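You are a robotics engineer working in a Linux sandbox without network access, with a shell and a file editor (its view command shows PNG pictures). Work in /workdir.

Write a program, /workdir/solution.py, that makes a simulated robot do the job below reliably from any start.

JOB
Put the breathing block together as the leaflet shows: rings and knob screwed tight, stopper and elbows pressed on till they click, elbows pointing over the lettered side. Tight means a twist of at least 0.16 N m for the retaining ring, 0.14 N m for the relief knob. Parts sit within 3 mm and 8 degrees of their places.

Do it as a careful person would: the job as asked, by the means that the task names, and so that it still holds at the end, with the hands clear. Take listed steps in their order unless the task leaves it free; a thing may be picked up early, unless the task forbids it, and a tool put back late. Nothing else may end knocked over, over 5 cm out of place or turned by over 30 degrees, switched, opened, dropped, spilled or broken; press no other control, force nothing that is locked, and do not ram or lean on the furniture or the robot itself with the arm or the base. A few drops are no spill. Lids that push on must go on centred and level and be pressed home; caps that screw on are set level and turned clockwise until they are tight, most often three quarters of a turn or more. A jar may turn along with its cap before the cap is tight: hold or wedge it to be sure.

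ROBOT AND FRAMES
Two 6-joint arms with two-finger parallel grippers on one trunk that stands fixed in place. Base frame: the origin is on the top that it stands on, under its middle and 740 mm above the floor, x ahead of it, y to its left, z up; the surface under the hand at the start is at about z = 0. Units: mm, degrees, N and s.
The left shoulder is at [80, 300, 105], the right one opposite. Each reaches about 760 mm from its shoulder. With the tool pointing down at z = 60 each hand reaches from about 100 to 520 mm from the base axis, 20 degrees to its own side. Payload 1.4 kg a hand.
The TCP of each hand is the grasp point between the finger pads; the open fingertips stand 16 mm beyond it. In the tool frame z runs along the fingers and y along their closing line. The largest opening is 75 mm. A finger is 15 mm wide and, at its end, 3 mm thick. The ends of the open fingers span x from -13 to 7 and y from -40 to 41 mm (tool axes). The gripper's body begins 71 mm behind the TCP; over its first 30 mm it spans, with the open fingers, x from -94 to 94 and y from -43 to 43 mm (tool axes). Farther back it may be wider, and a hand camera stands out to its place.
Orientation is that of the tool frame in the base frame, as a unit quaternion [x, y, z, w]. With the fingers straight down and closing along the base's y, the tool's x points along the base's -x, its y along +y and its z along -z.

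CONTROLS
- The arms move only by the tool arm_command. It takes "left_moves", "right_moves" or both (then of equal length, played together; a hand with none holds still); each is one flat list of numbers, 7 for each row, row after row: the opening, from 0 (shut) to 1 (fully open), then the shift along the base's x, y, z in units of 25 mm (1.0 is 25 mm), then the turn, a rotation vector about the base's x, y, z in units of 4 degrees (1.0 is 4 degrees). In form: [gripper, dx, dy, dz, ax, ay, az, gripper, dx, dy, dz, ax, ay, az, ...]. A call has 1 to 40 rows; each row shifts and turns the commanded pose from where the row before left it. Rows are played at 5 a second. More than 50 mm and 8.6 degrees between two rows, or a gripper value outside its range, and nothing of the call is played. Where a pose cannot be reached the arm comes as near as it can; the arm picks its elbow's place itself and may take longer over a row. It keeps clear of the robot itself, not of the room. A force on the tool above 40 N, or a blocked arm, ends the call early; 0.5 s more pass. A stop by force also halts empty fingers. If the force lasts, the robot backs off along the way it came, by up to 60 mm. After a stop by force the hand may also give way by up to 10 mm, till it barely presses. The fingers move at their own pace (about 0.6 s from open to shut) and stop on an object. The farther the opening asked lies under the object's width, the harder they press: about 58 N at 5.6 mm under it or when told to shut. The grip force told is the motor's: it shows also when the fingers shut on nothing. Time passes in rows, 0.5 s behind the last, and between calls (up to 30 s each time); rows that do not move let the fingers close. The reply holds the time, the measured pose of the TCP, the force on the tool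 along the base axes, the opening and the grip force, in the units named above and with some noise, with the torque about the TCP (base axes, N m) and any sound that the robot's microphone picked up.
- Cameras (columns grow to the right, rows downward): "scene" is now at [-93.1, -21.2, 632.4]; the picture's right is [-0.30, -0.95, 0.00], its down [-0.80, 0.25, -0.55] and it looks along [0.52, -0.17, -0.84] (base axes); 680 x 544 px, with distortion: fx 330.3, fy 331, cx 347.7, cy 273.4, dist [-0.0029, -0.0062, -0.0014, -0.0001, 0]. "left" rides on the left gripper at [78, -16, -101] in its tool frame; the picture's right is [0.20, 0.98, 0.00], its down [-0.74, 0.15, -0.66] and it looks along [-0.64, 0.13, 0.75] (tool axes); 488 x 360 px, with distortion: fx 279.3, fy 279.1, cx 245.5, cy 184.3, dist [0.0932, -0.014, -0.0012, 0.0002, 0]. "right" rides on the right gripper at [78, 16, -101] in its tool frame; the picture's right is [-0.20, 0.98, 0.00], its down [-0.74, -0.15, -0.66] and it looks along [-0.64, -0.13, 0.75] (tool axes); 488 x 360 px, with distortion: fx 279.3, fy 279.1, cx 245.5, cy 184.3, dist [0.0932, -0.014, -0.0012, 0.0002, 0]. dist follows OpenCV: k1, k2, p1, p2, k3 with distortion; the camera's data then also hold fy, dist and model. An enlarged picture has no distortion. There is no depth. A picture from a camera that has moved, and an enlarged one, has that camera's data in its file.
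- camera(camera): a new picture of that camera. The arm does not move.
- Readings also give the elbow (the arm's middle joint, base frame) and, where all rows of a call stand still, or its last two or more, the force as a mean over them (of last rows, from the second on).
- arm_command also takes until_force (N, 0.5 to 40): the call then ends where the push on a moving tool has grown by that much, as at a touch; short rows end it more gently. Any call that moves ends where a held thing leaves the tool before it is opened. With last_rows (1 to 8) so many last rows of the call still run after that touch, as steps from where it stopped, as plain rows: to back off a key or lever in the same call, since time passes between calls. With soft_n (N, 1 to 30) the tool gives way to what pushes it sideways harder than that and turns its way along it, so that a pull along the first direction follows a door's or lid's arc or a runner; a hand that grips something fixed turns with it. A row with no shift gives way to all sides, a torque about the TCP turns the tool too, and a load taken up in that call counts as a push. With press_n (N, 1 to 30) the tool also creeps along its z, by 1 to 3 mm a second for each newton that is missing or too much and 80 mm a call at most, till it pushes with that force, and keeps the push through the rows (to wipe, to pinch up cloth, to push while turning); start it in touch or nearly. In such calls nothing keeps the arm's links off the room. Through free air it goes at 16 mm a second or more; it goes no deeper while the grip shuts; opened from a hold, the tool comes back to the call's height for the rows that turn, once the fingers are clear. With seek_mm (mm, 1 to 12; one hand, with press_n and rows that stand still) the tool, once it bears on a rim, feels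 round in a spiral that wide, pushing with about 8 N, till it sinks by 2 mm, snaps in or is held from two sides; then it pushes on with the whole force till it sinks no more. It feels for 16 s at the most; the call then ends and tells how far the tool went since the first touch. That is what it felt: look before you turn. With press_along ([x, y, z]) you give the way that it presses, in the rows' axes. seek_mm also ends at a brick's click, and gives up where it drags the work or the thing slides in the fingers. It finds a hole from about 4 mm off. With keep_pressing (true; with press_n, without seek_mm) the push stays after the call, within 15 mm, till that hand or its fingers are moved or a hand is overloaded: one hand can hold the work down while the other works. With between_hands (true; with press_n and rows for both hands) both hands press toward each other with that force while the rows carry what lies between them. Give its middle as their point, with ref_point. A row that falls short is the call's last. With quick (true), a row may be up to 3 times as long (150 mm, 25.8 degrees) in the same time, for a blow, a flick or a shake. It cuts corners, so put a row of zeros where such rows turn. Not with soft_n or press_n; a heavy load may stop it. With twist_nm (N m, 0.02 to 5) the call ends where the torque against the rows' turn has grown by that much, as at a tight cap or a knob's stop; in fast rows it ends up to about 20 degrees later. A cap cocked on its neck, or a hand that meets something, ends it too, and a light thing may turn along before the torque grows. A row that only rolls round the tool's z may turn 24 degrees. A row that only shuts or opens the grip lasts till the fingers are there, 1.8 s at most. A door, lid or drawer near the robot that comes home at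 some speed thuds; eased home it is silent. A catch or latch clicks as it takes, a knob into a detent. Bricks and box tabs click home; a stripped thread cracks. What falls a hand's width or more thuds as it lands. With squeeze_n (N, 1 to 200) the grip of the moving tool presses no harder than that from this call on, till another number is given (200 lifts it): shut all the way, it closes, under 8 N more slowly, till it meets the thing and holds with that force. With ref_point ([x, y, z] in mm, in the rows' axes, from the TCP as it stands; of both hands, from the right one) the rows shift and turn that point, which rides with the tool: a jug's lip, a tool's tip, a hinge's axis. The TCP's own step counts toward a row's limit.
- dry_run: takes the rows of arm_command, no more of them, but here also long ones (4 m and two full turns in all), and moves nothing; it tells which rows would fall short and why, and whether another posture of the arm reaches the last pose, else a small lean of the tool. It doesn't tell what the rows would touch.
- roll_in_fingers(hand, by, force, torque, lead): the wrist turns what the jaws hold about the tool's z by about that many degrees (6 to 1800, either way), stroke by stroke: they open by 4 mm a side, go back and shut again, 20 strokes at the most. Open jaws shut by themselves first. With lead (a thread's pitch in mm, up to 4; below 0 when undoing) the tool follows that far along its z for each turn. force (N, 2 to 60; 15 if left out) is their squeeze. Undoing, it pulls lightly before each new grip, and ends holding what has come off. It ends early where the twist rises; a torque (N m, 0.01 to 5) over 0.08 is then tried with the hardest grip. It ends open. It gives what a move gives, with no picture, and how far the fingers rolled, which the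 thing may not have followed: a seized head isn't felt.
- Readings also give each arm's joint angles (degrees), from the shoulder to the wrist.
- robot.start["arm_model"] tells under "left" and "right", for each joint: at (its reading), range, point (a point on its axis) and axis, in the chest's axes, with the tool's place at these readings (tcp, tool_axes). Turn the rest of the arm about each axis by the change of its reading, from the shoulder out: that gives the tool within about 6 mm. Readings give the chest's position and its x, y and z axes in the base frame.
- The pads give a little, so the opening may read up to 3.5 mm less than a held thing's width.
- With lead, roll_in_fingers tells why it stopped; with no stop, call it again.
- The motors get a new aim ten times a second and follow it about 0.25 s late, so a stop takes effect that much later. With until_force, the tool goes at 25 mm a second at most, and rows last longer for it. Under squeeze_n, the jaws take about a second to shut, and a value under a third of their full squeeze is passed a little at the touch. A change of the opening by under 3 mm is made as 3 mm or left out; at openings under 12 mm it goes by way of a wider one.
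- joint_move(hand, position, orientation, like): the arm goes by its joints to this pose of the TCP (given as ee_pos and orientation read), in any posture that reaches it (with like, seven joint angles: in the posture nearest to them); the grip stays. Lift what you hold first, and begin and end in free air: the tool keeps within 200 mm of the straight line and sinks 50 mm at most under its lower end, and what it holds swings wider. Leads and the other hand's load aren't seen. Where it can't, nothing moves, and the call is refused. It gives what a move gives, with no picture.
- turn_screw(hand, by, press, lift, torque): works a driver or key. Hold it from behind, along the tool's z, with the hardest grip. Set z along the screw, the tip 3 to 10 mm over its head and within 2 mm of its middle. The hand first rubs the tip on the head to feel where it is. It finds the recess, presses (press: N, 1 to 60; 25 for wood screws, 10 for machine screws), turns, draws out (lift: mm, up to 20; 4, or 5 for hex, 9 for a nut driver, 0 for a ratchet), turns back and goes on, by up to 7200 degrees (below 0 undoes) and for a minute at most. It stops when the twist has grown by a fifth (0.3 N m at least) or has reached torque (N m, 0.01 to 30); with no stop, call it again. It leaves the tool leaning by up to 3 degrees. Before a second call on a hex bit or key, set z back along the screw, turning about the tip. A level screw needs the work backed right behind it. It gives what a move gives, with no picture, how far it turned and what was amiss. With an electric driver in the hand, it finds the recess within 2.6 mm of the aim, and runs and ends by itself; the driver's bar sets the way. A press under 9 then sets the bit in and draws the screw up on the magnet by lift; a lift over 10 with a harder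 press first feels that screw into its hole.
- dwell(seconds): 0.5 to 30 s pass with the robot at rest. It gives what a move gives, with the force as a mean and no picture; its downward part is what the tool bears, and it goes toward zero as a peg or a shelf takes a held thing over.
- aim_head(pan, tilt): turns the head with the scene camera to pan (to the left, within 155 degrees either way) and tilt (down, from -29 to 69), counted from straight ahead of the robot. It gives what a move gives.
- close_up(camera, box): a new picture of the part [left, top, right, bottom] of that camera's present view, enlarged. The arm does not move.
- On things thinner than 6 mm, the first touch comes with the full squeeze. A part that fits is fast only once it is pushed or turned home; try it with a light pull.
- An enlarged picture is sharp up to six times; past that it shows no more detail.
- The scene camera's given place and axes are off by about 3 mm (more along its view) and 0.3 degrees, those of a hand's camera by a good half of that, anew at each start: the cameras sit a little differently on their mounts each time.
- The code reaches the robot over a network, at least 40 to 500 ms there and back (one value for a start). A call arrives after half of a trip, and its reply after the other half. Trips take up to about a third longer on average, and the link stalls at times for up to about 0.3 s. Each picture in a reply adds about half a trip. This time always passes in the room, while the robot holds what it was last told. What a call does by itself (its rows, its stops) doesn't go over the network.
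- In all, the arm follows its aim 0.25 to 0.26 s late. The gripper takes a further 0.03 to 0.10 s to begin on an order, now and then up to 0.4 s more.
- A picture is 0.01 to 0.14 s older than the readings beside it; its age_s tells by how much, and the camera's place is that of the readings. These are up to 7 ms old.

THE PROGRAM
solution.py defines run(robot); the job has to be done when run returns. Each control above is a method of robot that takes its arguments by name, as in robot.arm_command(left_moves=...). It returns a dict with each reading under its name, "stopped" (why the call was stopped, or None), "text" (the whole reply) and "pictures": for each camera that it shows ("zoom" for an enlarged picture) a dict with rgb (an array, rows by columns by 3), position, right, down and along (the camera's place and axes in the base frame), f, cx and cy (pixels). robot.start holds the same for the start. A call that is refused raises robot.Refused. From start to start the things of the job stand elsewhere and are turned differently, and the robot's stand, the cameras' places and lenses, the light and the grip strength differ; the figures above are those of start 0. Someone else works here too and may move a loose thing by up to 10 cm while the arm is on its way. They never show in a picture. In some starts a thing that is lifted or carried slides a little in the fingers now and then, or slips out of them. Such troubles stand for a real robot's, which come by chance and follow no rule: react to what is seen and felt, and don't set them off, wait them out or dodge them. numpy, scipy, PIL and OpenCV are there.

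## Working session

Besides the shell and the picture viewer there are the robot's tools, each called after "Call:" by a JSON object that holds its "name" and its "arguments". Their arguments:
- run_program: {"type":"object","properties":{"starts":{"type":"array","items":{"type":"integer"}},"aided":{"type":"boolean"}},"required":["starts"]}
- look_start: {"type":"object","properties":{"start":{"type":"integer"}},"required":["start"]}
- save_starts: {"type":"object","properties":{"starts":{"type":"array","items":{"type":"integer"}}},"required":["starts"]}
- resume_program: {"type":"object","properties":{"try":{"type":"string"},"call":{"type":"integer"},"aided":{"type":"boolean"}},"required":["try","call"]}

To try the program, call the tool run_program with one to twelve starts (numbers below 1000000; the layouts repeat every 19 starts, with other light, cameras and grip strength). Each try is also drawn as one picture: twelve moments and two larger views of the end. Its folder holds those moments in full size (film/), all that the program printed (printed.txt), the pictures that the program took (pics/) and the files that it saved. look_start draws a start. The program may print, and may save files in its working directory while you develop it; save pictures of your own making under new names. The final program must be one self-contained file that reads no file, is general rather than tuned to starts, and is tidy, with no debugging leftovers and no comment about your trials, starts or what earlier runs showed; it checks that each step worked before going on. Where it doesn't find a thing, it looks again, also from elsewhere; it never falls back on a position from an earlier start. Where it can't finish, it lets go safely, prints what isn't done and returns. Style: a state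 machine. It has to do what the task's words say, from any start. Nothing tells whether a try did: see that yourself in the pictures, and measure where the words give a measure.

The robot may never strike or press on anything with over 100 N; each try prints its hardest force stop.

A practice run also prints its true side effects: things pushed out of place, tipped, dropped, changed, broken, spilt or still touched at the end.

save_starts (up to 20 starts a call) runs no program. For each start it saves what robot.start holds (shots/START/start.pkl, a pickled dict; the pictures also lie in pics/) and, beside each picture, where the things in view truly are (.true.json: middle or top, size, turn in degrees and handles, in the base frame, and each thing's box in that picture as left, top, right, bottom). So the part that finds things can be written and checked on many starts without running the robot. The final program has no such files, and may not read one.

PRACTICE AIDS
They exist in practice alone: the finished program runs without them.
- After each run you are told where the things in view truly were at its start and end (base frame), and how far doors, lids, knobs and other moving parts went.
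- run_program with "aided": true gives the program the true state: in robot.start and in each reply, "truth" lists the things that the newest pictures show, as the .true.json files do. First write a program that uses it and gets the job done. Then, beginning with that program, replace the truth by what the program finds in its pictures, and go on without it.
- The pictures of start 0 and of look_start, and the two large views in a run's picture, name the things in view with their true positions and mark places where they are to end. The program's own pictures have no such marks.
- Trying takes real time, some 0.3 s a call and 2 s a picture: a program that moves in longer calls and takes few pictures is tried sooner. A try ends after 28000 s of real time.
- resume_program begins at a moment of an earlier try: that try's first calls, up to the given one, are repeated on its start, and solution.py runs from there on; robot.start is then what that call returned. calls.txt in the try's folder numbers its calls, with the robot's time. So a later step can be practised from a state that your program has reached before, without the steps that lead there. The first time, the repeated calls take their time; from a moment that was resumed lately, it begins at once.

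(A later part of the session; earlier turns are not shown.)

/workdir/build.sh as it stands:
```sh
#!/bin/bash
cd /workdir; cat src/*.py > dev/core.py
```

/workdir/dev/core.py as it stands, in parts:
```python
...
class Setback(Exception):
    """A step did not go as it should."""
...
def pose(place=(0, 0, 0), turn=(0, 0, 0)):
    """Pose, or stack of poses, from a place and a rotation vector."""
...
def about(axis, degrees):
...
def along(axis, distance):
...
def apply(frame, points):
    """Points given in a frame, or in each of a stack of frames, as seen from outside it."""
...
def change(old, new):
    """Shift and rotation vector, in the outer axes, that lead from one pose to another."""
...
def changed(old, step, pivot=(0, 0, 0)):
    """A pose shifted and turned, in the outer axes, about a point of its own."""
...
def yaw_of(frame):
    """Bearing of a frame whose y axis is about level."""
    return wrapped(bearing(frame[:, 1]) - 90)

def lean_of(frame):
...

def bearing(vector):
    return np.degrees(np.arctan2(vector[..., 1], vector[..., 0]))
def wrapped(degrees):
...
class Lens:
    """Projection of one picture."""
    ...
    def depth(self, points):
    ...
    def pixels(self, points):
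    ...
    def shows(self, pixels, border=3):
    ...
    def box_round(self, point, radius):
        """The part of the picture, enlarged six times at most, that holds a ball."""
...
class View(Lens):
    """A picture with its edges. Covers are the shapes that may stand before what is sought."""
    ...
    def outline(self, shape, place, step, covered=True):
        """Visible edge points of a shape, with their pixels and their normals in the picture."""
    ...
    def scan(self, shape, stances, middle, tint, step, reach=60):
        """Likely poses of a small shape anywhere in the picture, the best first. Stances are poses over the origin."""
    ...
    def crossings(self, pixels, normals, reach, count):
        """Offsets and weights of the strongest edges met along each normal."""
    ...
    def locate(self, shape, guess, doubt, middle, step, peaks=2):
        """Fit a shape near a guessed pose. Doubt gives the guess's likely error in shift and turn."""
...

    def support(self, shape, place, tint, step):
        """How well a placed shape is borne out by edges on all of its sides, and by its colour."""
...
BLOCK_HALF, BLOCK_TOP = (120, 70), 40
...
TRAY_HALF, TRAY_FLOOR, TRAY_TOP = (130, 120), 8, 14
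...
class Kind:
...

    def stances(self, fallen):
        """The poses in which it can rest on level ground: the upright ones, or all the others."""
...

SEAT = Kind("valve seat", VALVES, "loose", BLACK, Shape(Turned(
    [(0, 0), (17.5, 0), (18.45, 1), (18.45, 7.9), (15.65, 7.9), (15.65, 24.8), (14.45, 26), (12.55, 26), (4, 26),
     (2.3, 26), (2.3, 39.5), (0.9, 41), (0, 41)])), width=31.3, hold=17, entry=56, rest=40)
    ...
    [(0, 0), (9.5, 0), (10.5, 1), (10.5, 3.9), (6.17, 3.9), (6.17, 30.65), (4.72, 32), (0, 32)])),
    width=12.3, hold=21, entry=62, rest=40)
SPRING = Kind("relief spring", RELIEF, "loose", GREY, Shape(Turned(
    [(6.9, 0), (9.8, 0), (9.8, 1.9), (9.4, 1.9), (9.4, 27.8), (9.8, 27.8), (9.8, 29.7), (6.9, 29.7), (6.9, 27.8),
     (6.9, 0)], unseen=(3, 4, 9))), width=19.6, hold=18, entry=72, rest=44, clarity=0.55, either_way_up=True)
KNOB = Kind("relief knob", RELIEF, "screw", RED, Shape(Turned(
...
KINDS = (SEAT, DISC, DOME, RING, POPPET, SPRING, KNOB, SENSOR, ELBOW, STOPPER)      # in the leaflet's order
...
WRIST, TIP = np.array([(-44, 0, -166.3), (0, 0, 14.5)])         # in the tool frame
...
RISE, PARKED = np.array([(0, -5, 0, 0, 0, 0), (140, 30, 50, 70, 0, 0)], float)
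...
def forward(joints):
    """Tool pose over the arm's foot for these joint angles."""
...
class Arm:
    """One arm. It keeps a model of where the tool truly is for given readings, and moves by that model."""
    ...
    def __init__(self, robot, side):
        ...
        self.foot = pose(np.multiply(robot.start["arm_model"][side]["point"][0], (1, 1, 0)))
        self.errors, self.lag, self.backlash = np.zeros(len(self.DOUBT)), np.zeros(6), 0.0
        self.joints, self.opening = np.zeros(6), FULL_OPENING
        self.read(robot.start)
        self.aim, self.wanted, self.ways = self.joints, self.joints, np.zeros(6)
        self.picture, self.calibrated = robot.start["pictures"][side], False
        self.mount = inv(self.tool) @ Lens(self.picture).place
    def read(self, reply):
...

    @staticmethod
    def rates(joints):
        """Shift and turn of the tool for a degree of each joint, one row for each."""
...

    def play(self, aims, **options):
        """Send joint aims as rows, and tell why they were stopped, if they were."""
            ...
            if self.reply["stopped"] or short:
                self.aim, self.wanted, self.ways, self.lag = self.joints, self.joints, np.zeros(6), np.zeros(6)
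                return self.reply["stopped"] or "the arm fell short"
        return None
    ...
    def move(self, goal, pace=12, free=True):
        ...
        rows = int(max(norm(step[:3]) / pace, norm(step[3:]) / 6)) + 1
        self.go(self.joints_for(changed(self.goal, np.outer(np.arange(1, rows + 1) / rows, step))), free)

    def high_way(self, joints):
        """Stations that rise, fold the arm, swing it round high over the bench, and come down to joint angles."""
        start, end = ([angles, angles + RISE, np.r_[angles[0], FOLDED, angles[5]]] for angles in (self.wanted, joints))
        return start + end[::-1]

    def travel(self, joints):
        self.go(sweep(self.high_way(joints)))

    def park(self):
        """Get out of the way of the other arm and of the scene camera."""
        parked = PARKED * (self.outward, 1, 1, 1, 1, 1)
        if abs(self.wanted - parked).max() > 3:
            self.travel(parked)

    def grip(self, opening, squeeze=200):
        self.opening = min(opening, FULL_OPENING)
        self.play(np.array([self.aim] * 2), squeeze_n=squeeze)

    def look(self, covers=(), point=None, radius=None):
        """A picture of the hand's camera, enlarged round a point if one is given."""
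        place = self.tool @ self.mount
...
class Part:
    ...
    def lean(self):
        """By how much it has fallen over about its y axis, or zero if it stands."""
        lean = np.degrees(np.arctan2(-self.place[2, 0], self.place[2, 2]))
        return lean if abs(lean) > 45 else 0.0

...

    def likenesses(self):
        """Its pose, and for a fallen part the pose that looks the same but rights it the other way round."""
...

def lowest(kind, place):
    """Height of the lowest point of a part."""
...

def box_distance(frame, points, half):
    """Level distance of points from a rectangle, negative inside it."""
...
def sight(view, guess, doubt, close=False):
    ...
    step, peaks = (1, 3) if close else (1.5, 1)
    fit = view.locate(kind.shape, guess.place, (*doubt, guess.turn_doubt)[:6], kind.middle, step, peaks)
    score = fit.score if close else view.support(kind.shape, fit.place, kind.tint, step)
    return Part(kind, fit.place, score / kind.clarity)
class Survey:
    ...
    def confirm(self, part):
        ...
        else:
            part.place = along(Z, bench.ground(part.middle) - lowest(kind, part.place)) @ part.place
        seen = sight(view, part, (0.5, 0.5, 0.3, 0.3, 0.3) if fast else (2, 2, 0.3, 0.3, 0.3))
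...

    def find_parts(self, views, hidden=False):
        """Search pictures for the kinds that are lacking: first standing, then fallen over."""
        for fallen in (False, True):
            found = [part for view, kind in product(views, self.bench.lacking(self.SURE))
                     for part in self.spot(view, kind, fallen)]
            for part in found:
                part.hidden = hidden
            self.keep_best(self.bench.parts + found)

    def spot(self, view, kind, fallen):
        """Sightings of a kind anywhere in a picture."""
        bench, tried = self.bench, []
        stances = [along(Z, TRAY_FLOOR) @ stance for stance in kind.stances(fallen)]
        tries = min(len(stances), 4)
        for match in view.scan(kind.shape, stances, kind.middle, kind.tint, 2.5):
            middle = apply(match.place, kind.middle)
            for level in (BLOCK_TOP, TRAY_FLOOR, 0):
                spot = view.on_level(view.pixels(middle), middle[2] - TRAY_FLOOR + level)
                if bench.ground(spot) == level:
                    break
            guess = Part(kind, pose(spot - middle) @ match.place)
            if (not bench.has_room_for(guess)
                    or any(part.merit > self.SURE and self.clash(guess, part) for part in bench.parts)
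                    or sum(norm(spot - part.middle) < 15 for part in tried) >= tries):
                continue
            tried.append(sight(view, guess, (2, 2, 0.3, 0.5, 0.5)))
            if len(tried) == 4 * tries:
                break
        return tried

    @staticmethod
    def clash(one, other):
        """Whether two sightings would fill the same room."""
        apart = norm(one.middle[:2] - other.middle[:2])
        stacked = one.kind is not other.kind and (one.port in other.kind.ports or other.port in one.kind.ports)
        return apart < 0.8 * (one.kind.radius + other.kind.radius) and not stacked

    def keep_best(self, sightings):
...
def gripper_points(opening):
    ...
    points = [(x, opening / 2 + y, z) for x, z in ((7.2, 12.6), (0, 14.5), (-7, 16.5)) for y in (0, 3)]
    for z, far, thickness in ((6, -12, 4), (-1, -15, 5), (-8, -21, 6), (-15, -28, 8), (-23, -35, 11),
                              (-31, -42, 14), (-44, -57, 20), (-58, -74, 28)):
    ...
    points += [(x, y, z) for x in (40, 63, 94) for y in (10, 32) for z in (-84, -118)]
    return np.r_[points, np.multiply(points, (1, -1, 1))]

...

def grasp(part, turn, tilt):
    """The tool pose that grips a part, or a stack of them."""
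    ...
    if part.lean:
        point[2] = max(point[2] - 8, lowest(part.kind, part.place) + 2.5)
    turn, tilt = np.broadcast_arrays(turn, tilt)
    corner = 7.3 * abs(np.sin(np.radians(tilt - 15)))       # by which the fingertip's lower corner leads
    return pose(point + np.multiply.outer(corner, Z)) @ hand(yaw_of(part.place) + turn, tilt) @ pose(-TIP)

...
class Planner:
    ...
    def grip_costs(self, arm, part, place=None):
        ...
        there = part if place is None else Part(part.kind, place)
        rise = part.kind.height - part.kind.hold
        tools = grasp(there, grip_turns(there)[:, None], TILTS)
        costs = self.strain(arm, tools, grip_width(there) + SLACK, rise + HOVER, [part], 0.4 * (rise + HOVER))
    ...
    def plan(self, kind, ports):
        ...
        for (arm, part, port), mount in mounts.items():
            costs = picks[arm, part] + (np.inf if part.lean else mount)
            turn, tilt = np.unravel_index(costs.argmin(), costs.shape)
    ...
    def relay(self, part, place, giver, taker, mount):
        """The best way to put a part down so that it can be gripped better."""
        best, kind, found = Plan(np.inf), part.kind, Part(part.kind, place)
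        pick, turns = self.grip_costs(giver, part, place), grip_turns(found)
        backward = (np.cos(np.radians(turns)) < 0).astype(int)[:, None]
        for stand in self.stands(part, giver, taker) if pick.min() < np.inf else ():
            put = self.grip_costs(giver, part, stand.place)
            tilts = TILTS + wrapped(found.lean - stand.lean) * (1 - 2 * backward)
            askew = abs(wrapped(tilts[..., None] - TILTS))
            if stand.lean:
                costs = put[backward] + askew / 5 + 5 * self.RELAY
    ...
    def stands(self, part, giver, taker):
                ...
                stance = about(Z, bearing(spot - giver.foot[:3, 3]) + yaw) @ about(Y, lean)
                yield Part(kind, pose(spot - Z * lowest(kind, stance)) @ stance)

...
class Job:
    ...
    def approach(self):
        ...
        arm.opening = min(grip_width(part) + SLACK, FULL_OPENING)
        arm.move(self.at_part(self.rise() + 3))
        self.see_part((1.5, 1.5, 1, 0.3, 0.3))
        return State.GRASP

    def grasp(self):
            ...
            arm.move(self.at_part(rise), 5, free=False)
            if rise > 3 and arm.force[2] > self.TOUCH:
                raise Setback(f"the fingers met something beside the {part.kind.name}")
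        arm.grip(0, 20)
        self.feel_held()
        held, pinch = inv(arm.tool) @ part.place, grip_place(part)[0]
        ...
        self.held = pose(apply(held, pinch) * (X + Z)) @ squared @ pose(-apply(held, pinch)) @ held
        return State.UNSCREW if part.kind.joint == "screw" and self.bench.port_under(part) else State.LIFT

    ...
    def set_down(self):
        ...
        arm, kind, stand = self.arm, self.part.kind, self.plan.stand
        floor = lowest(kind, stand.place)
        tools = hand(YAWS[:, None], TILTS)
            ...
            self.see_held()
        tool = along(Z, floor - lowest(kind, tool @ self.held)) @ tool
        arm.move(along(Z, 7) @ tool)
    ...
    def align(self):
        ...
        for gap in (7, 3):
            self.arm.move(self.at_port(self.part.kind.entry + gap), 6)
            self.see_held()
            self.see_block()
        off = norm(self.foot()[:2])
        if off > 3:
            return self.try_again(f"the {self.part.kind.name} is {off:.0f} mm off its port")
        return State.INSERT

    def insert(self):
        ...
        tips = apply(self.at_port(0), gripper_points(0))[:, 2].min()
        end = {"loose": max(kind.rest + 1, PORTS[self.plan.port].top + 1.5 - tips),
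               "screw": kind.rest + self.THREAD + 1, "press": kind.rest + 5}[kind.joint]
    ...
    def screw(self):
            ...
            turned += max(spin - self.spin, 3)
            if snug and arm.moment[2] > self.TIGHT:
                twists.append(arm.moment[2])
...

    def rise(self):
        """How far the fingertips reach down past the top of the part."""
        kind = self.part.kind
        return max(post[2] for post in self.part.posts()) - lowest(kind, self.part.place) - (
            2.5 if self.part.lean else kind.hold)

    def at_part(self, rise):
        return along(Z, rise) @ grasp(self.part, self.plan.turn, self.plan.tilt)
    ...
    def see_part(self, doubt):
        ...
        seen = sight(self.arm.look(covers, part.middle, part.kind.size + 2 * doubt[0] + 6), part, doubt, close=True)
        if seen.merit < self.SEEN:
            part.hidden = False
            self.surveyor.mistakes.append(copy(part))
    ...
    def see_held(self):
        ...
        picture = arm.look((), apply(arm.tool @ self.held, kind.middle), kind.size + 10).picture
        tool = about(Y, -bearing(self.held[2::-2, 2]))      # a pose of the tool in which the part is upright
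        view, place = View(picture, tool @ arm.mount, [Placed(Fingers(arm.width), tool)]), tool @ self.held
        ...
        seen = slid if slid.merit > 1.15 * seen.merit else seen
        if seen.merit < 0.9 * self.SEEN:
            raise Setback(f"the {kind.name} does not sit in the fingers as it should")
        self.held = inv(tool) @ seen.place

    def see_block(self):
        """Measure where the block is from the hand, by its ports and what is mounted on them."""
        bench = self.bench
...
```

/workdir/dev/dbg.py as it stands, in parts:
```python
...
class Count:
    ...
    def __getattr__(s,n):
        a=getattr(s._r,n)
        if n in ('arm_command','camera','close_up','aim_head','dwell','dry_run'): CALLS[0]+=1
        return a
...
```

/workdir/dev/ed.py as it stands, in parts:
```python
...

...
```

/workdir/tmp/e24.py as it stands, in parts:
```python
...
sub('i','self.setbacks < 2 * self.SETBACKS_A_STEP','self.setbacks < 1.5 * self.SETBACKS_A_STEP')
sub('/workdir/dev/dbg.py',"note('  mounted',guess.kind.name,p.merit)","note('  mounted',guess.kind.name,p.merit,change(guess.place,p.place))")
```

View /workdir/tmp/m.png

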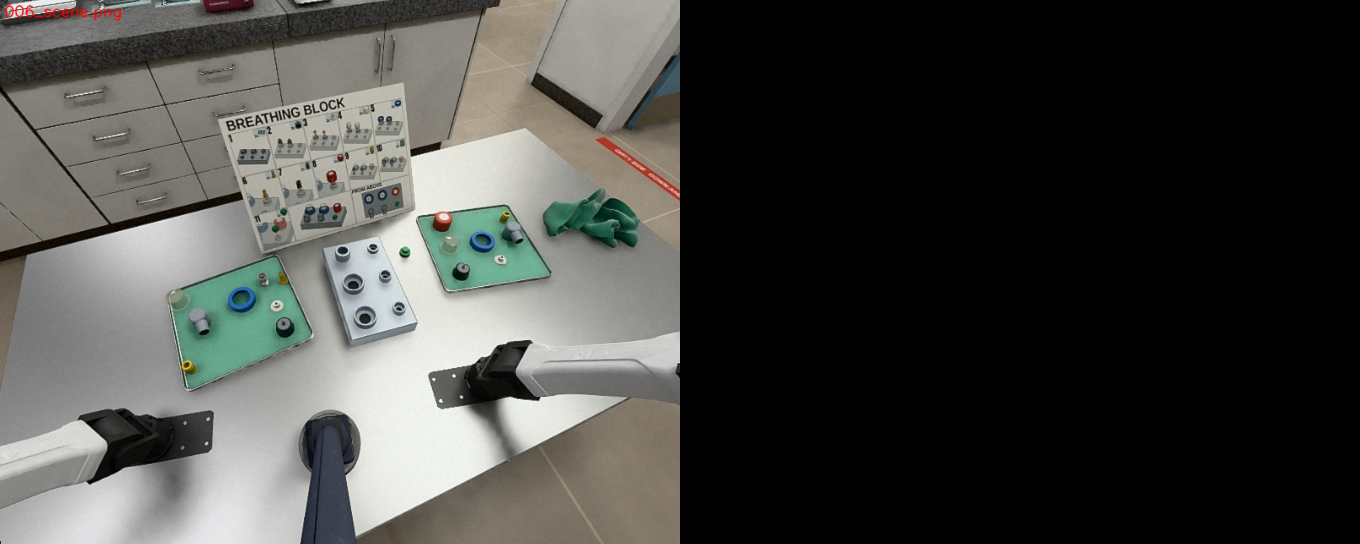

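```bash
cd /workdir && python3 - <<'EOF'
import sys; sys.path.insert(0,'dev')
from core import *
from tools import *
class R: start=pickle.load(open('shots/1/start.pkl','rb'))
a=Arm(R,'right')
for n in (170,171,172,173):
    pic,place,cov,P,l,e=pickle.load(open('runs/021_start20/ov/%d.pkl'%n,'rb')); T=cov[0].place; print(n,180-lean_of(T),apply(T,TIP),P[:3,3],a.joints_for(T))
EOF
grep -h "PLAN" runs/0{19,20,21}*/notes.txt | awk '{for(i=1;i<NF;i++) if($i=="tilt" && $(i+1)<-25 && $6!="inf") print}' | cut -c1-140; grep -A9 "PLAN.*cost [0-9].*tilt -[345]" runs/0{19,20}*/notes.txt | grep miss | cut -c1-120
```

```text
170 42.44698124289991 [ 314.22 -369.37   62.9 ] [ 317.77 -361.35   23.81] [-45.88  20.24 111.6   72.57 -35.87  52.41]
171 42.240260508327 [ 315.2  -372.78   48.33] [ 317.48 -361.86   23.57] [-46.32  21.83 112.91  69.15 -35.93  52.33]
172 39.878704726044134 [ 293.83 -361.95   64.71] [ 298.15 -353.97   23.32] [-46.95  14.79 116.62  71.93 -33.29  52.9 ]
173 40.19179858063009 [ 294.28 -367.43   47.15] [ 298.   -354.73   23.23] [-47.82  17.72 117.58  68.52 -33.38  51.77]
  PLAN port stopper right cost 19.25 at [308.8 -433.9 21.8] turn 0 tilt -40 None lean 94.88 [180.0 20.0 10.5] 0.00
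  PLAN port stopper right cost 12.03 at [315.7 -367.3 21.0] turn 0 tilt -42.50 None lean 89.95 [420.0 -460.0 18.5] 0.00
  PLAN port stopper right cost 14.02 at [296.3 -360.3 21.0] turn 0 tilt -40.00 None lean 89.91 [420.0 -460.0 18.5] 0.00
runs/020_start19/notes.txt-    miss [-0.6 -3.1 -3.2] z 46.24 F [4.6 -1.0 0.7] w 54.70  
runs/020_start19/notes.txt-    miss [-0.5 -2.4 -2.9] z 39.67 F [4.6 -0.4 0.1] w 54.70  
runs/020_start19/notes.txt-    miss [-0.4 -2.4 -1.3] z 29.92 F [-4.1 -0.5 0.1] w 54.70  
runs/020_start19/notes.txt-    miss [0.7 -2.5 -0.2] z 28.02 F [-0.9 0.1 0.9] w 54.70  
runs/020_start19/notes.txt-    miss [-0.4 -2.4 -3.0] z 25.22 F [-0.8 0.2 -0.5] w 43.20  
runs/020_start29/notes.txt-    miss [-0.8 -0.1 0.6] z 41.47 F [0.0 0.3 1.2] w 37.00  
runs/020_start29/notes.txt-    miss [-0.2 -0.2 -0.5] z 23.82 F [0.5 -0.4 1.1] w 37.00  
runs/020_start29/notes.txt-    miss [-0.4 -1.4 1.2] z 22.61 F [-1.2 0.0 2.8] w 37.00  
runs/020_start29/notes.txt-    miss [0.4 -1.5 0.2] z 21.64 F [-2.6 -1.5 2.0] w 25.20  
runs/020_start34/notes.txt-    miss [-1.8 -0.0 0.8] z 42.48 F [-0.3 0.3 2.4] w 54.90  
runs/020_start34/notes.txt-    miss [-1.1 -0.8 -0.1] z 29.99 F [-0.5 0.5 0.8] w 54.90  
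runs/020_start34/notes.txt-    miss [-2.1 0.1 -0.3] z 26.83 F [-0.3 -0.4 0.9] w 54.90  
runs/020_start34/notes.txt-    miss [-2.2 0.2 -0.7] z 26.35 F [-2.8 1.6 0.0] w 43.20  
```

```bash
cd /workdir && cat > solution.py <<'EOF'
import sys; sys.path.insert(0,'/workdir/dev')
from core import *
from tools import *
def run(robot):
    a=Arm(robot,'right'); robot.aim_head(pan=-20.,tilt=35.); sc=Lens(robot.camera(camera='scene')['pictures']['scene'])
    r=np.random.default_rng(0); J=r.uniform((-20,-20,40,-70,-70,-110),(50,50,130,80,70,110),(200000,6)); T=a.tool_at(J)
    c=apply(T,[-20,0,-60]); d=sc.eye-c; d/=norm(d,axis=1,keepdims=True); ok=(T[:,2,3]>300)&(c[:,2]>330)&(c[:,0]>230)&(c[:,0]<420)&sc.shows(sc.pixels(c),120)
    out=[]
    for ax,w in ((1,37),(-1,37)):
        s=np.where(ok,abs((T[:,:3,1]*d).sum(1)) if ax==1 else -(T[:,:3,0]*d).sum(1),-1); i=s.argmax(); a.opening=w
        a.travel(J[i]); p=robot.close_up(camera='scene',box=sc.box_round(c[i],130))['pictures']['zoom']; out.append((p,a.tool,a.width,s[i]))
    pickle.dump(out,open('g.pkl','wb'))
EOF
```

```text
(no output)
```

Call:
{"name": "run_program", "arguments": {"starts": [9]}}

```text
start 9: the program ran to its end; ended at 27 s after 7 calls; force stops 0; side effects: none; picture: runs/023_start9/film.png
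truly, at the start (base frame, mm): breathing block middle [306.0, -48.0, 31.0], turned -168.0 degrees; valve seat middle [234.0, 135.0, 29.0], turned -88.0 degrees; valve disc middle [231.0, 215.0, 14.0], turned -88.0 degrees; valve dome middle [310.0, 137.0, 27.0], turned -88.0 degrees; flow sensor middle [228.0, 297.0, 22.0], turned -88.0 degrees; valve seat middle [248.0, -261.0, 29.0], turned -86.0 degrees; valve disc middle [270.0, -365.0, 14.0], turned 164.0 degrees; flow sensor middle [430.0, -400.0, 22.0], turned 42.0 degrees; relief poppet middle [413.0, 178.0, 24.0], turned 108.0 degrees; relief spring middle [402.0, 235.0, 23.0], turned -99.0 degrees; retaining ring middle [309.0, 222.0, 16.0], turned -88.0 degrees; hose elbow middle [386.0, 300.0, 27.0], turned -35.0 degrees; retaining ring middle [332.0, -340.0, 16.0], turned -86.0 degrees; hose elbow middle [370.0, -439.0, 27.0], turned -29.0 degrees; relief knob middle [402.0, -258.0, 24.0], turned -86.0 degrees; port stopper middle [242.0, -183.0, 11.0], turned 74.0 degrees
truly, at the end (base frame, mm): breathing block middle [306.0, -48.0, 31.0], turned -168.0 degrees; valve seat middle [234.0, 135.0, 29.0], turned -88.0 degrees; valve disc middle [231.0, 215.0, 14.0], turned -88.0 degrees; valve dome middle [310.0, 137.0, 27.0], turned -88.0 degrees; flow sensor middle [228.0, 297.0, 22.0], turned -88.0 degrees; valve seat middle [248.0, -261.0, 29.0], turned -86.0 degrees; valve disc middle [270.0, -365.0, 14.0], turned 164.0 degrees; valve dome middle [266.0, -426.0, 27.0], turned 136.0 degrees; flow sensor middle [430.0, -400.0, 22.0], turned 42.0 degrees; relief poppet middle [413.0, 178.0, 24.0], turned 108.0 degrees; relief spring middle [402.0, 235.0, 23.0], turned -99.0 degrees; retaining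 ring middle [309.0, 222.0, 16.0], turned -88.0 degrees; hose elbow middle [386.0, 300.0, 27.0], turned -35.0 degrees; retaining ring middle [332.0, -340.0, 16.0], turned -86.0 degrees; hose elbow middle [370.0, -439.0, 27.0], turned -29.0 degrees; relief knob middle [402.0, -258.0, 24.0], turned -86.0 degrees
```

```bash
cd /workdir && cp dev/wrapper.py solution.py; cat > tmp/g1.py <<'EOF'
import sys; sys.path.insert(0,'dev')
from core import *
from tools import *
ims=[]
for p,T,w,s in pickle.load(open('runs/023_start9/g.pkl','rb')):
    v=View(p); print(s); rgb=(255*(p['rgb']/255)**.55).astype(np.uint8)
    im=cv2.resize(rgb[:,:,::-1],None,fx=1.2,fy=1.2)
    for u in v.pixels(apply(T,gripper_points(w))): cv2.circle(im,tuple((u*1.2).astype(int)),2,(0,0,255),-1)
    ims.append(im)
cv2.imwrite('tmp/m.png',np.hstack(ims))
EOF
python3 tmp/g1.py
```

```text
0.9999860962987246
0.9999984015542425
```

View /workdir/tmp/m.png

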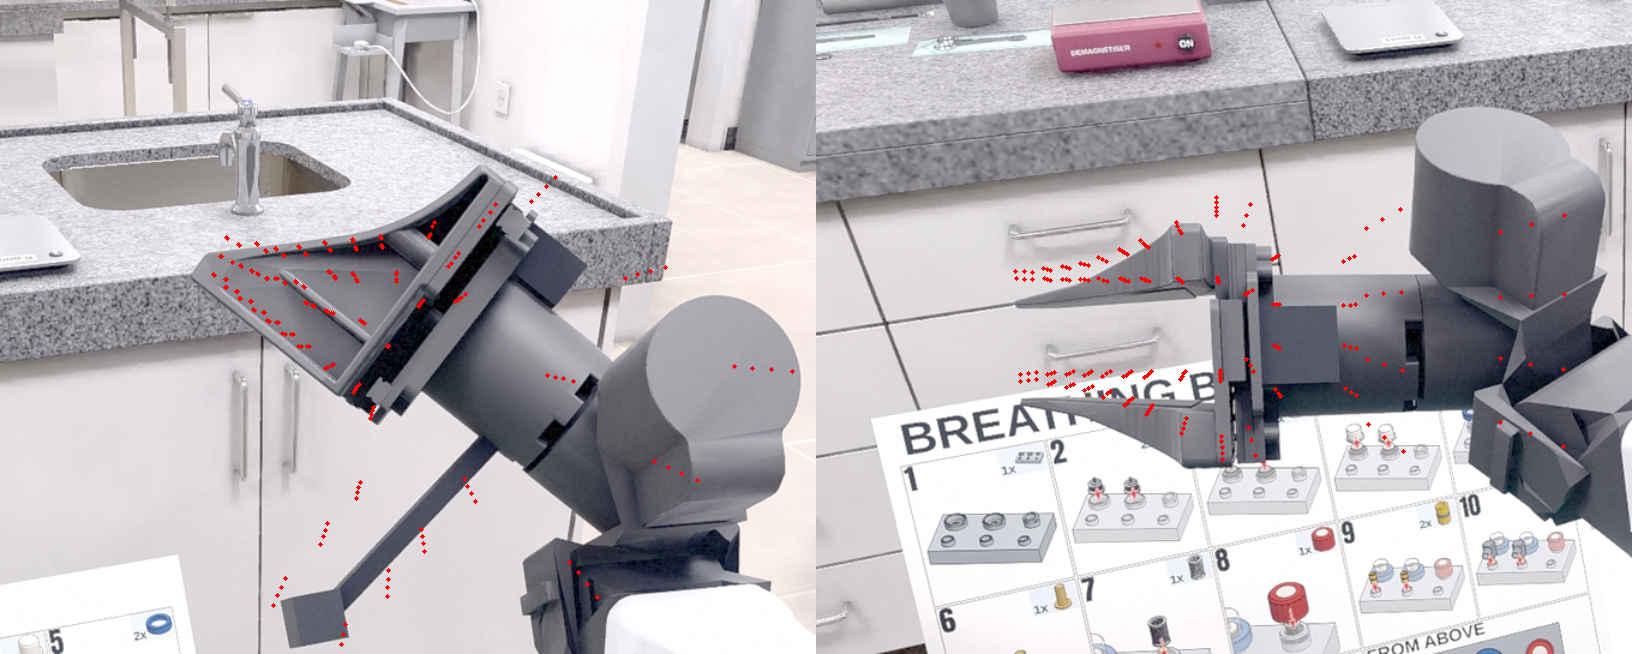

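```bash
cd /workdir && cat > tmp/g2.py <<'EOF'
import sys; sys.path.insert(0,'dev')
from core import *
from tools import *
p,T,w,s=pickle.load(open('runs/023_start9/g.pkl','rb'))[0]
v=View(p); side=np.sign(apply(inv(T),v.eye)[1]); print(side,w)
P=np.array([(7.6,side*(w/2+1),12.6),(8.36,side*(w/2+21),-50.06),(-15.03,side*w/2,-1.37),(-44,0,-125)]); U=np.array([(192,277),(334,396),(246,247),(558,425)])/1.2
f=lambda x:np.r_[((v.pixels(apply(changed(T,x),P))-U)*[[1],[1],[.2],[.15]]).ravel(),x/[8,8,8,2,2,2]]
r=least_squares(f,np.zeros(6)); T2=changed(T,r.x); print(r.x,r.fun[:8])
L=Lens(p,inv(T2)@v.place)
def back(u,y):
    ray=L.place[:3,:3]@np.r_[(np.array(u)/1.2-L.centre)/L.focal,1]; return L.eye+ray*(y-L.eye[1])/ray[1]
for u,y in [((205,255),0),((300,243),0),((350,232),1),((400,214),5),((440,196),10),((480,168),21),((492,172),21),((518,194),21),((535,215),24)]: print(back(u,side*(w/2+y)))
for u in [(281,600),(289,646),(349,638),(340,589),(484,436),(495,450)]: print('cam',back(u,10))
for u in [(586,262),(800,365),(730,297)]: print('b',back(u,side*20))
EOF
python3 tmp/g2.py
```

```text
1.0 37.0
[-35.71  21.36  11.83   2.99  -2.11   5.53] [ 1.58  1.15 -2.17 -1.03  2.97  0.84  0.62 -2.58]
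[-1.16 18.5  14.43]
[-25.45  18.5   -9.55]
[-39.32  19.5  -21.1 ]
[-54.49  23.5  -30.92]
[-67.    28.5  -37.74]
[-80.47  39.5  -41.85]
[-82.05  39.5  -45.85]
[-82.31  39.5  -57.36]
[-80.35  42.5  -66.  ]
cam [ 80.72  10.   -86.82]
cam [  93.08   10.   -100.83]
cam [  75.95   10.   -117.25]
cam [  63.09   10.   -102.05]
cam [ -15.78   10.   -107.29]
cam [ -14.45   10.   -113.99]
b [-84.07  20.   -93.55]
b [-106.42   20.   -179.  ]
b [-107.59   20.   -142.31]
```

```bash
cd /workdir && cat > tmp/e25.py <<'EOF'
import sys; sys.path.insert(0,'dev')
from ed import sub, between
# 1, 2 arm
between('e','    def park(self):','    def grip(','''    def park(self):
        """Get out of the way. Rows add up small errors in the robot's aim, which a move to a given pose clears."""
        parked = PARKED * (self.outward, 1, 1, 1, 1, 1)
        if abs(self.wanted - parked).max() > 3:
            self.travel(parked)
            tool = self.foot @ forward(parked)
            with suppress(self.robot.Refused):
                self.read(self.robot.joint_move(hand=self.side, position=tool[:3, 3].tolist(),
                                                orientation=Rotation.from_matrix(tool[:3, :3]).as_quat().tolist()))
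                self.aim_at(self.joints if self.reply["stopped"] else parked)

''')
sub('e','''                self.aim, self.wanted, self.ways, self.lag = self.joints, self.joints, np.zeros(6), np.zeros(6)
''','''                self.aim_at(self.joints)
''')
sub('e','''    def play(self, aims''','''    def aim_at(self, joints):
        """Note that the robot's aim has been set anew."""
        self.aim, self.wanted, self.ways, self.lag = joints, joints, np.zeros(6), np.zeros(6)

    def play(self, aims''')
sub('e','''        self.errors, self.lag, self.backlash = np.zeros(len(self.DOUBT)), np.zeros(6), 0.0''','''        self.errors, self.backlash = np.zeros(len(self.DOUBT)), 0.0''')
sub('e','''        self.aim, self.wanted, self.ways = self.joints, self.joints, np.zeros(6)
''','''        self.aim_at(self.joints)
''')
sub('e','''        self.go(self.joints_for(changed(self.goal, np.outer(np.arange(1, rows + 1) / rows, step))), free)
''','''        self.go(self.joints_for(changed(self.goal, np.outer(np.arange(1, rows + 1) / rows, step))), free)

    def settle(self):
        """Repeat the last aim, with the lag that was learnt, till the tool is about there."""
        for _ in range(4):
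            if norm(change(self.goal, self.tool)[:3]) > 2.5:
                self.go([self.wanted])
''')
# 3 stances
sub('a','''    """Bearing of a frame whose y axis is about level."""
    return wrapped(bearing(frame[:, 1]) - 90)''','''    """Bearing of a frame that leans about its y axis or about its x axis."""
    return wrapped(bearing(frame[:, 1]) - 90) if abs(frame[2, 1]) < 0.8 else bearing(frame[:, 0])''')
sub('a','''def bearing(vector):''','''def lean_toward(frame, yaw):
    """By how much a frame's z axis leans toward a bearing."""
    return bearing((about(Z, -yaw) @ frame)[..., 2::-2, 2])


def bearing(vector):''')
between('d','    def stances(self, fallen):','SEAT = Kind','''    def lowest(self, place):
        """Height of its lowest point."""
        ups = [(place @ piece.place)[2] for piece in self.shape.pieces]
        return min(up[3] + min(piece.profile @ (-norm(up[:2]), up[2])) for piece, up in zip(self.shape.pieces, ups))

    def grounded(self, place, level):
        return along(Z, level - self.lowest(place)) @ place

    def stances(self, how):
        """The ways in which it may be turned when it stands, has fallen on level ground, or leans on something."""
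        if how == "upright":
            leans = [pose()]
        elif how == "askew":
            leans = list(about(Y, np.arange(20, 90 if self.either_way_up else 180, 28)))
        else:
            hull = cv2.convexHull(np.float32(np.r_[self.body.profile, self.body.profile * (-1, 1)]))[:, 0]
            leans = [about(Y, bearing(side)) for side in np.roll(hull, -1, 0) - hull if side[1] > 8]
            if not self.round:      # it rolls or tips onto its spout
                leans = [about(Y, 90 * side) @ about(Z, 10 * side) for side in (1, -1)] + list(about(X, (33.5, 90)))
            leans += [] if self.either_way_up else [about(Y, 180)]
        return [about(Z, yaw) @ lean for lean in leans
                for yaw in range(0, 1 if self.round and abs(lean[2, 2]) > 0.99 else 360, 30 if how == "askew" else 15)]


''')
between('f','def lowest(kind, place):','def box_distance','')
sub('f','''        lean = np.degrees(np.arctan2(-self.place[2, 0], self.place[2, 2]))
        return lean if abs(lean) > 45 else 0.0''','''        lean = lean_toward(self.place, yaw_of(self.place))
        return lean if abs(lean) > 45 and abs(self.place[2, 1]) < 0.8 else 0.0''')
sub('g','along(Z, bench.ground(part.middle) - lowest(kind, part.place)) @ part.place','kind.grounded(part.place, bench.ground(part.middle))')
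sub('h','lowest(part.kind, part.place)','part.kind.lowest(part.place)')
sub('h','pose(spot - Z * lowest(kind, stance)) @ stance','kind.grounded(pose(spot) @ stance, spot[2])')
sub('i','lowest(kind, stand.place)','kind.lowest(stand.place)')
sub('i','lowest(kind, place)','kind.lowest(place)')
sub('i','lowest(kind, tool @ self.held)','kind.lowest(tool @ self.held)')
between('i','    def rise(self):','    def at_part(','''    def rise(self):
        return grip_depth(self.part)

''')
between('h','def grasp(part, turn, tilt):','    turn, tilt = np.broadcast','''def grip_point(part):
    """Where the fingertips reach down to. On a fallen part that is below its axis."""
    point = apply(part.place, grip_place(part)[0])
    point[2] = max(point[2] - 8 * (lean_of(part.place) > 45), part.kind.lowest(part.place) + 2.5)
    return point


def grip_depth(part):
    """How far the fingertips reach down past the top of a part."""
    return max(post[2] for post in part.posts()) - grip_point(part)[2]


def grasp(part, turn, tilt):
    """The tool pose that grips a part, or a stack of them."""
''')
sub('h','pose(point + np.multiply.outer(corner, Z))','pose(grip_point(part) + np.multiply.outer(corner, Z))')
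sub('h','        rise = part.kind.height - part.kind.hold\n','        rise = grip_depth(there)\n')
sub('h','(np.inf if part.lean else mount)','(np.inf if lean_of(part.place) > 12 else mount)')
between('h','        best, kind, found = Plan(np.inf)','            askew = abs(','''        best, kind, found = Plan(np.inf), part.kind, Part(part.kind, place)
        pick, turns = self.grip_costs(giver, part, place), grip_turns(found)
        leans = lean_toward(place, yaw_of(place) + turns)[:, None]
        backward = (np.cos(np.radians(turns)) < 0).astype(int)[:, None]
        for stand in self.stands(part, giver, taker) if pick.min() < np.inf else ():
            put = self.grip_costs(giver, part, stand.place)
            tilts = TILTS + leans - stand.lean * (1 - 2 * backward)
''')
sub('i','tool = about(Y, -bearing(self.held[2::-2, 2]))      #','tool = about(Y, -lean_toward(self.held, 0))     #')
# 4 yaw sweep
sub('g','''    fit = view.locate(kind.shape, guess.place, (*doubt, guess.turn_doubt)[:6], kind.middle, step, peaks)
''','''    doubt = (*doubt, guess.turn_doubt)[:6]
    fit = view.locate(kind.shape, guess.place, doubt, kind.middle, step, peaks)
    if not kind.round and fit.score > 0.2:      # its body fits whichever way the spout points
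        turned = fit.place @ about(Z, np.arange(0, 360, 10))
        tallies = np.array([view.tally(kind.shape, place, 1.5 * step) for place in turned])
        if tallies.max() > 1.1 * tallies[0]:
            fit = view.locate(kind.shape, turned[tallies.argmax()], (*doubt[:5], 5), kind.middle, step, 1)
''')
sub('c','''    def support(self''','''    def tally(self, shape, place, step):
        """The points of a placed shape that lie within about a millimetre of an edge, less those that do not."""
        _, pixels, normals = self.outline(shape, place, step)
        if len(pixels) < 20:
            return 0.0
        scale = self.focal[0] / self.depth(place[:3, 3])
        offsets, weights = self.crossings(pixels, normals, int(2 * scale) + 1, 3)
        return ((weights * np.exp(-(offsets / 1.2 / scale) ** 2)).max(1) - 0.3).sum()

    def support(self''')
between('g','    def find_parts(self','    @staticmethod\n    def clash','''    def find_parts(self, views, hidden=False):
        """Search pictures for the kinds that are lacking, in ever less likely stances."""
        for how, merit in (("upright", self.SURE), ("fallen", self.SURE), ("askew", self.PRESUMED - 0.01)):
            found = [part for view, kind in product(views, self.bench.lacking(merit))
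                     for part in self.spot(view, kind, how)]
            for part in found:
                part.hidden = hidden
            self.keep_best(self.bench.parts + found)

    def spot(self, view, kind, how):
        """Sightings of a kind anywhere in a picture."""
        bench, tried = self.bench, []
        stances = [kind.grounded(stance, TRAY_FLOOR) for stance in kind.stances(how)]
        tries = min(len(stances), 4)
        for match in view.scan(kind.shape, stances, kind.middle, kind.tint, 2.5):
            guess = self.on_ground(view, Part(kind, match.place))
            if (not bench.has_room_for(guess)
                    or any(part.merit > self.SURE and self.clash(guess, part) for part in bench.parts)
                    or sum(norm(guess.middle - part.middle) < 15 for part in tried) >= tries):
                continue
            if how == "askew":
                guess = self.on_ground(view, sight(view, guess, (2, 2, 0.3, 10, 10, 10)).levelled())
            tried.append(sight(view, guess, (2, 2, 0.3, 0.5, 0.5)))
            if len(tried) == 4 * tries:
                break
        return tried

    def on_ground(self, view, part):
        """A part moved along the line of sight till it rests on the block, a tray or the table."""
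        middle = part.middle
        for level in (BLOCK_TOP, TRAY_FLOOR, 0):
            share = (level - part.kind.lowest(part.place)) / (view.eye - middle)[2]
            if self.bench.ground(middle + share * (view.eye - middle)) == level:
                break
        return Part(part.kind, pose(share * (view.eye - middle)) @ part.place)

''')
sub('f','''    def likenesses(self):''','''    def levelled(self):
        """The same part, if it is round turned about its axis till its y axis is level."""
        return Part(self.kind, self.place @ about(Z, self.kind.round * bearing(-self.place[2])))

    def likenesses(self):''')
# 5 guards
sub('i','''        if seen.merit < self.SEEN:
            part.hidden''','''        if seen.merit < self.SEEN or norm(change(part.place, seen.place)[3:]) > 25:
            part.hidden''')
sub('i','''        if seen.merit < 0.9 * self.SEEN:
            raise Setback(f"the {kind.name} does not sit in the fingers as it should")
        self.held = inv(tool) @ seen.place
''','''        if seen.merit < 0.9 * self.SEEN:
            raise Setback(f"the {kind.name} does not sit in the fingers as it should")
        self.held = inv(tool) @ seen.place
        if norm(change(place, seen.place)[3:]) > 25:
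            raise Setback(f"the {kind.name} has turned in the fingers")
''')
between('i','        off = norm(self.foot()[:2])','        return State.INSERT','''        miss = change(self.arm.tool, self.at_port(self.foot()[2]))
        if norm(self.foot()[:2]) > 3 or norm(miss[3:]) > 3:
            return self.try_again(f"the {self.part.kind.name} is not in line with its port")
''')
sub('i','''            self.arm.move(self.at_port(self.part.kind.entry + gap), 6)
''','''            self.arm.move(self.at_port(self.part.kind.entry + gap), 6)
            self.arm.settle()
''')
sub('i','''        arm.move(self.at_part(self.rise() + 3))
''','''        arm.move(self.at_part(self.rise() + 3))
        arm.settle()
''')
# 6, 10
between('i','            if rise > 3 and arm.force[2] > self.TOUCH:','        self.feel_held()','''            if arm.force[2] > self.TOUCH:
                if change(self.at_part(0), arm.tool)[2] < 4.5:
                    break
                raise Setback(f"the fingers met something beside the {part.kind.name}")
        fast = part.kind.joint != "loose" and self.bench.port_under(part)
        arm.grip(0, 200 if fast else 20)
''')
sub('i','State.UNSCREW if part.kind.joint == "screw" and self.bench.port_under(part) else','State.UNSCREW if fast and part.kind.joint == "screw" else')
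# 7
sub('i','if snug and arm.moment[2] > self.TIGHT:','if angle <= 10 and arm.moment[2] > self.TIGHT:')
# 8
sub('i','.top + 1.5 - tips','.top + 3 - tips')
sub('d','width=12.3, hold=21','width=12.3, hold=22')
sub('d','width=19.6, hold=18','width=19.6, hold=19')
# 9
between('h','    for z, far, thickness in ((6, -12, 4)','    return np.r_[points','''    for z, far, thickness in ((6, -12, 4), (-1, -17, 5), (-8, -23, 6), (-15, -30, 8), (-23, -38, 11),
                              (-31, -49, 14), (-40, -66, 18), (-48, -94, 23), (-60, -94, 26)):
        points += [(x, opening / 2 + y, z) for x in np.linspace(8, far, 2 - far // 30) for y in (0, thickness)]
    points += [(x, y, z) for x in (-94, -44, 12) for y in (14, 43) for z in (-69, -120, -180)]
    points += [(x, y, z) for x, z in ((35, -104), (62, -101), (80, -86), (94, -101), (77, -117)) for y in (8, 28)]
''')
sub('/workdir/dev/dbg.py',"'dwell','dry_run'","'dwell','joint_move'")
EOF
python3 tmp/e25.py && ./build.sh && grep -n "lowest(" dev/core.py | cut -c1-140; time python3 tmp/pl1.py; python3 - <<'EOF'
import sys; sys.path.insert(0,'/workdir/dev')
from core import *
for k in KINDS: print(k.name,[len(k.stances(h)) for h in ('upright','fallen','askew')],sorted({round(float(Part(k,s).lean)) for s in k.stances('fallen')}), [round(float(k.grounded(s,0)[2,3]),1) for s in k.stances('fallen')[::24]])
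p=Part(SEAT,pose(turn=(50,60,20))).levelled(); print(p.place[2],p.lean)
EOF
```

```text
527:    def lowest(self, place):
533:        return along(Z, level - self.lowest(place)) @ place
1138:            share = (level - part.kind.lowest(part.place)) / (view.eye - middle)[2]
1208:    point[2] = max(point[2] - 8 * (lean_of(part.place) > 45), part.kind.lowest(part.place) + 2.5)
1574:        floor = kind.lowest(stand.place)
1578:        tools[..., 2, 3] = [floor - kind.lowest(place) for place in places[0]]
1591:        tool = along(Z, floor - kind.lowest(tool @ self.held)) @ tool
0 3s seat>R10:1 seat>R15:1 disc>R15:1 disc>R22:5 dome>R12:1 dome>R12:1 ring>R7:3 ring>R12:4 popp>R27:4 spri>R17:3 knob>R-10:8 sens>R15:2 sens>R17:2 elbo>R17:4 elbo>R25:6 stop>R20:3
1 5s seat>R10:1 seat>R12:1 disc>R12:1 disc>R10:1 dome>R10:1 dome>L15:1 ring>R7:4 ring>L12:5 popp>R15:1 spri>R17:1 knob>R10:4 sens>R12:1 sens>R27:3 elbo>R12:1 elbo>L20:2 stop_R47:36 stop~R-30:22 stop>R10:1
2 5s seat>R10:1 seat>R20:2 disc>R10:1 disc>L20:7 dome>R12:1 dome>L20:2 ring>R7:3 ring>L25:7 popp>L15:1 spri>L15:1 knob>R12:4 sens>L17:1 sens>R12:2 elbo~L12:7 elbo>R12:1 elbo~R20:9 elbo>R15:2 stop>R12:1
3 4s seat>R12:1 seat>R17:1 disc>R20:5 disc>R42:10 dome>R12:1 dome>R20:2 ring>R12:4 ring>R27:8 popp>R20:2 spri>R15:1 knob>R27:6 sens>R20:2 sens>L20:3 elbo>R20:6 elbo~R37:9 elbo>L27:3 stop~R52:12 stop>R7:1
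4 4s seat>L12:1 seat>R12:1 disc>R12:1 disc>L12:2 dome>R12:1 dome>L12:1 ring>R5:3 ring>L5:3 popp>L15:1 spri>L17:1 knob>R22:7 sens>R10:1 sens~L50:16 sens>L12:1 elbo>L12:1 elbo>R12:2 stop>R10:3
5 4s seat>L12:1 seat>R15:2 disc>L12:1 disc>R15:1 dome>R12:1 dome>L17:1 ring>R5:3 ring>L17:6 popp>L15:1 spri>L15:1 knob>R10:3 sens>R15:1 sens~L47:15 sens>L12:1 elbo>L15:1 elbo>R17:2 stop>R10:1
6 4s seat>R15:1 seat>R10:2 disc>R10:1 disc>L17:1 dome>R10:1 dome>R15:1 ring>R5:3 ring>R25:6 popp>L20:1 spri>L20:2 knob>R7:3 sens>R10:0 sens>L25:3 elbo>R5:2 elbo>L27:3 stop>R7:3
7 3s seat>R10:1 seat>R10:1 disc>R10:1 disc>R20:2 dome>R10:1 dome>R12:1 ring>R7:3 ring>R12:4 popp>R15:1 spri>R12:1 knob>R10:4 sens>R12:1 sens>R17:1 elbo>R15:2 elbo>R22:3 stop>R17:4
8 4s seat>L10:1 seat>R12:1 disc>L10:0 disc>R12:1 dome>L10:1 dome>R15:1 ring>L5:3 ring>R10:4 popp>L20:2 spri>L20:2 knob>R10:4 sens>L12:1 sens>R12:2 elbo>R10:2 elbo>L5:2 stop>R10:1
9 3s seat>R12:1 seat>L15:1 disc>R12:1 disc>L15:1 dome>R12:1 dome>L17:1 ring>R5:4 ring>L15:6 popp>L15:1 spri>L15:1 knob>R7:3 sens>R10:1 sens>L12:1 elbo>L15:2 elbo>R10:3 stop>R15:3
10 7s seat>R12:1 seat>L15:1 disc>R10:0 disc>L17:1 dome>R12:1 dome>R17:1 ring>R7:3 ring>L15:6 popp>R25:2 spri>L37:6 knob>R7:3 sens>L12:1 sens>R5:4 elbo~R7:8 elbo>R10:1 elbo~L20:10 elbo>L12:3 stop_R2:32 stop~R-32:21 stop>R7:1
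11 3s seat>R12:1 seat>L17:2 disc>R12:1 disc>L17:1 dome>R12:1 dome>L17:1 ring>R5:4 ring>L17:6 popp>L25:3 spri>L25:3 knob>R10:3 sens>L10:1 sens>R10:1 elbo>L12:1 elbo>R15:2 stop>R7:1
12 4s seat>R10:1 seat>L12:1 disc>R10:1 disc>L15:2 dome>R10:1 dome>L17:1 ring>R5:3 ring>L10:5 popp>L15:1 spri>L15:1 knob>R7:3 sens>L12:1 sens>R10:1 elbo>R10:2 elbo>L15:4 stop>R12:1
13 46s seat>L12:1 seat>R10:1 disc>R10:1 disc>L15:2 dome>R12:1 dome>L12:1 ring>R2:3 ring>L7:4 popp_L22:36 popp_L-5:32 popp_L-5:32 popp_L-5:32 popp_L-5:32 popp_L-5:32 popp_L-5:32 popp_L-5:32 popp_L-5:32 popp_L-5:32 popp_L-5:32 popp_L-5:32 popp_L-5:32 popp_L-5:32 popp_L-5:32 popp_L-5:32 popp_L-5:32 popp_L-5:32 popp_L-5:32 popp_L-5:32 popp_L-5:32 popp_L-5:32 popp_L-5:32 popp_L-5:32 popp_L-5:32 popp_L-5:32 popp_L-5:32 popp_L-5:32 popp_L-5:32 popp_L-5:32 popp_L-5:32 popp_L-5:32 popp_L-5:32 popp_L-5:32 popp_L-5:32 popp_L-5:32 popp_L-5:32
14 7s seat>R10:1 seat>R12:1 disc>R10:0 disc>R15:1 dome>R10:1 dome>R10:1 ring>R7:3 ring>R12:4 popp>R15:1 spri>L22:2 knob>R7:3 sens>R10:2 sens~L47:17 sens>R10:1 elbo>R17:1 elbo~R12:8 elbo>R10:2 stop>R12:3
15 3s seat>R10:1 seat>R10:1 disc>R10:0 disc>R10:1 dome>R10:1 dome>R12:1 ring>R5:3 ring>R7:3 popp>R17:3 spri>R20:4 knob>R-7:5 sens>R10:1 sens>R10:1 elbo>R15:4 elbo>R17:5 stop>R10:1
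valve seat [1, 49, 72] [99, 132, 180] [19.5, 28.3, 41.0]
valve disc [1, 25, 72] [127, 180] [12.0, 12.0]
valve dome [1, 25, 72] [99, 180] [23.7, 37.0]
retaining ring [1, 25, 72] [90, 180] [27.9, 16.0]
relief poppet [1, 25, 72] [99, 180] [11.0, 32.0]
relief spring [1, 24, 36] [90] [9.8]
relief knob [1, 25, 72] [90, 180] [21.9, 31.9]
flow sensor [1, 24, 36] [90] [9.0]
hose elbow [24, 120, 72] [-90, 0, 90, 180] [17.1, 17.1, 9.4, 38.4, 38.0]
port stopper [1, 25, 72] [90, 180] [12.9, 21.0]
[-9.76735243e-01 -5.40861284e-17  2.14448747e-01  0.00000000e+00] 77.61681147877606
real	1m57.318s
user	3m24.014s
sys	0m9.056s
```

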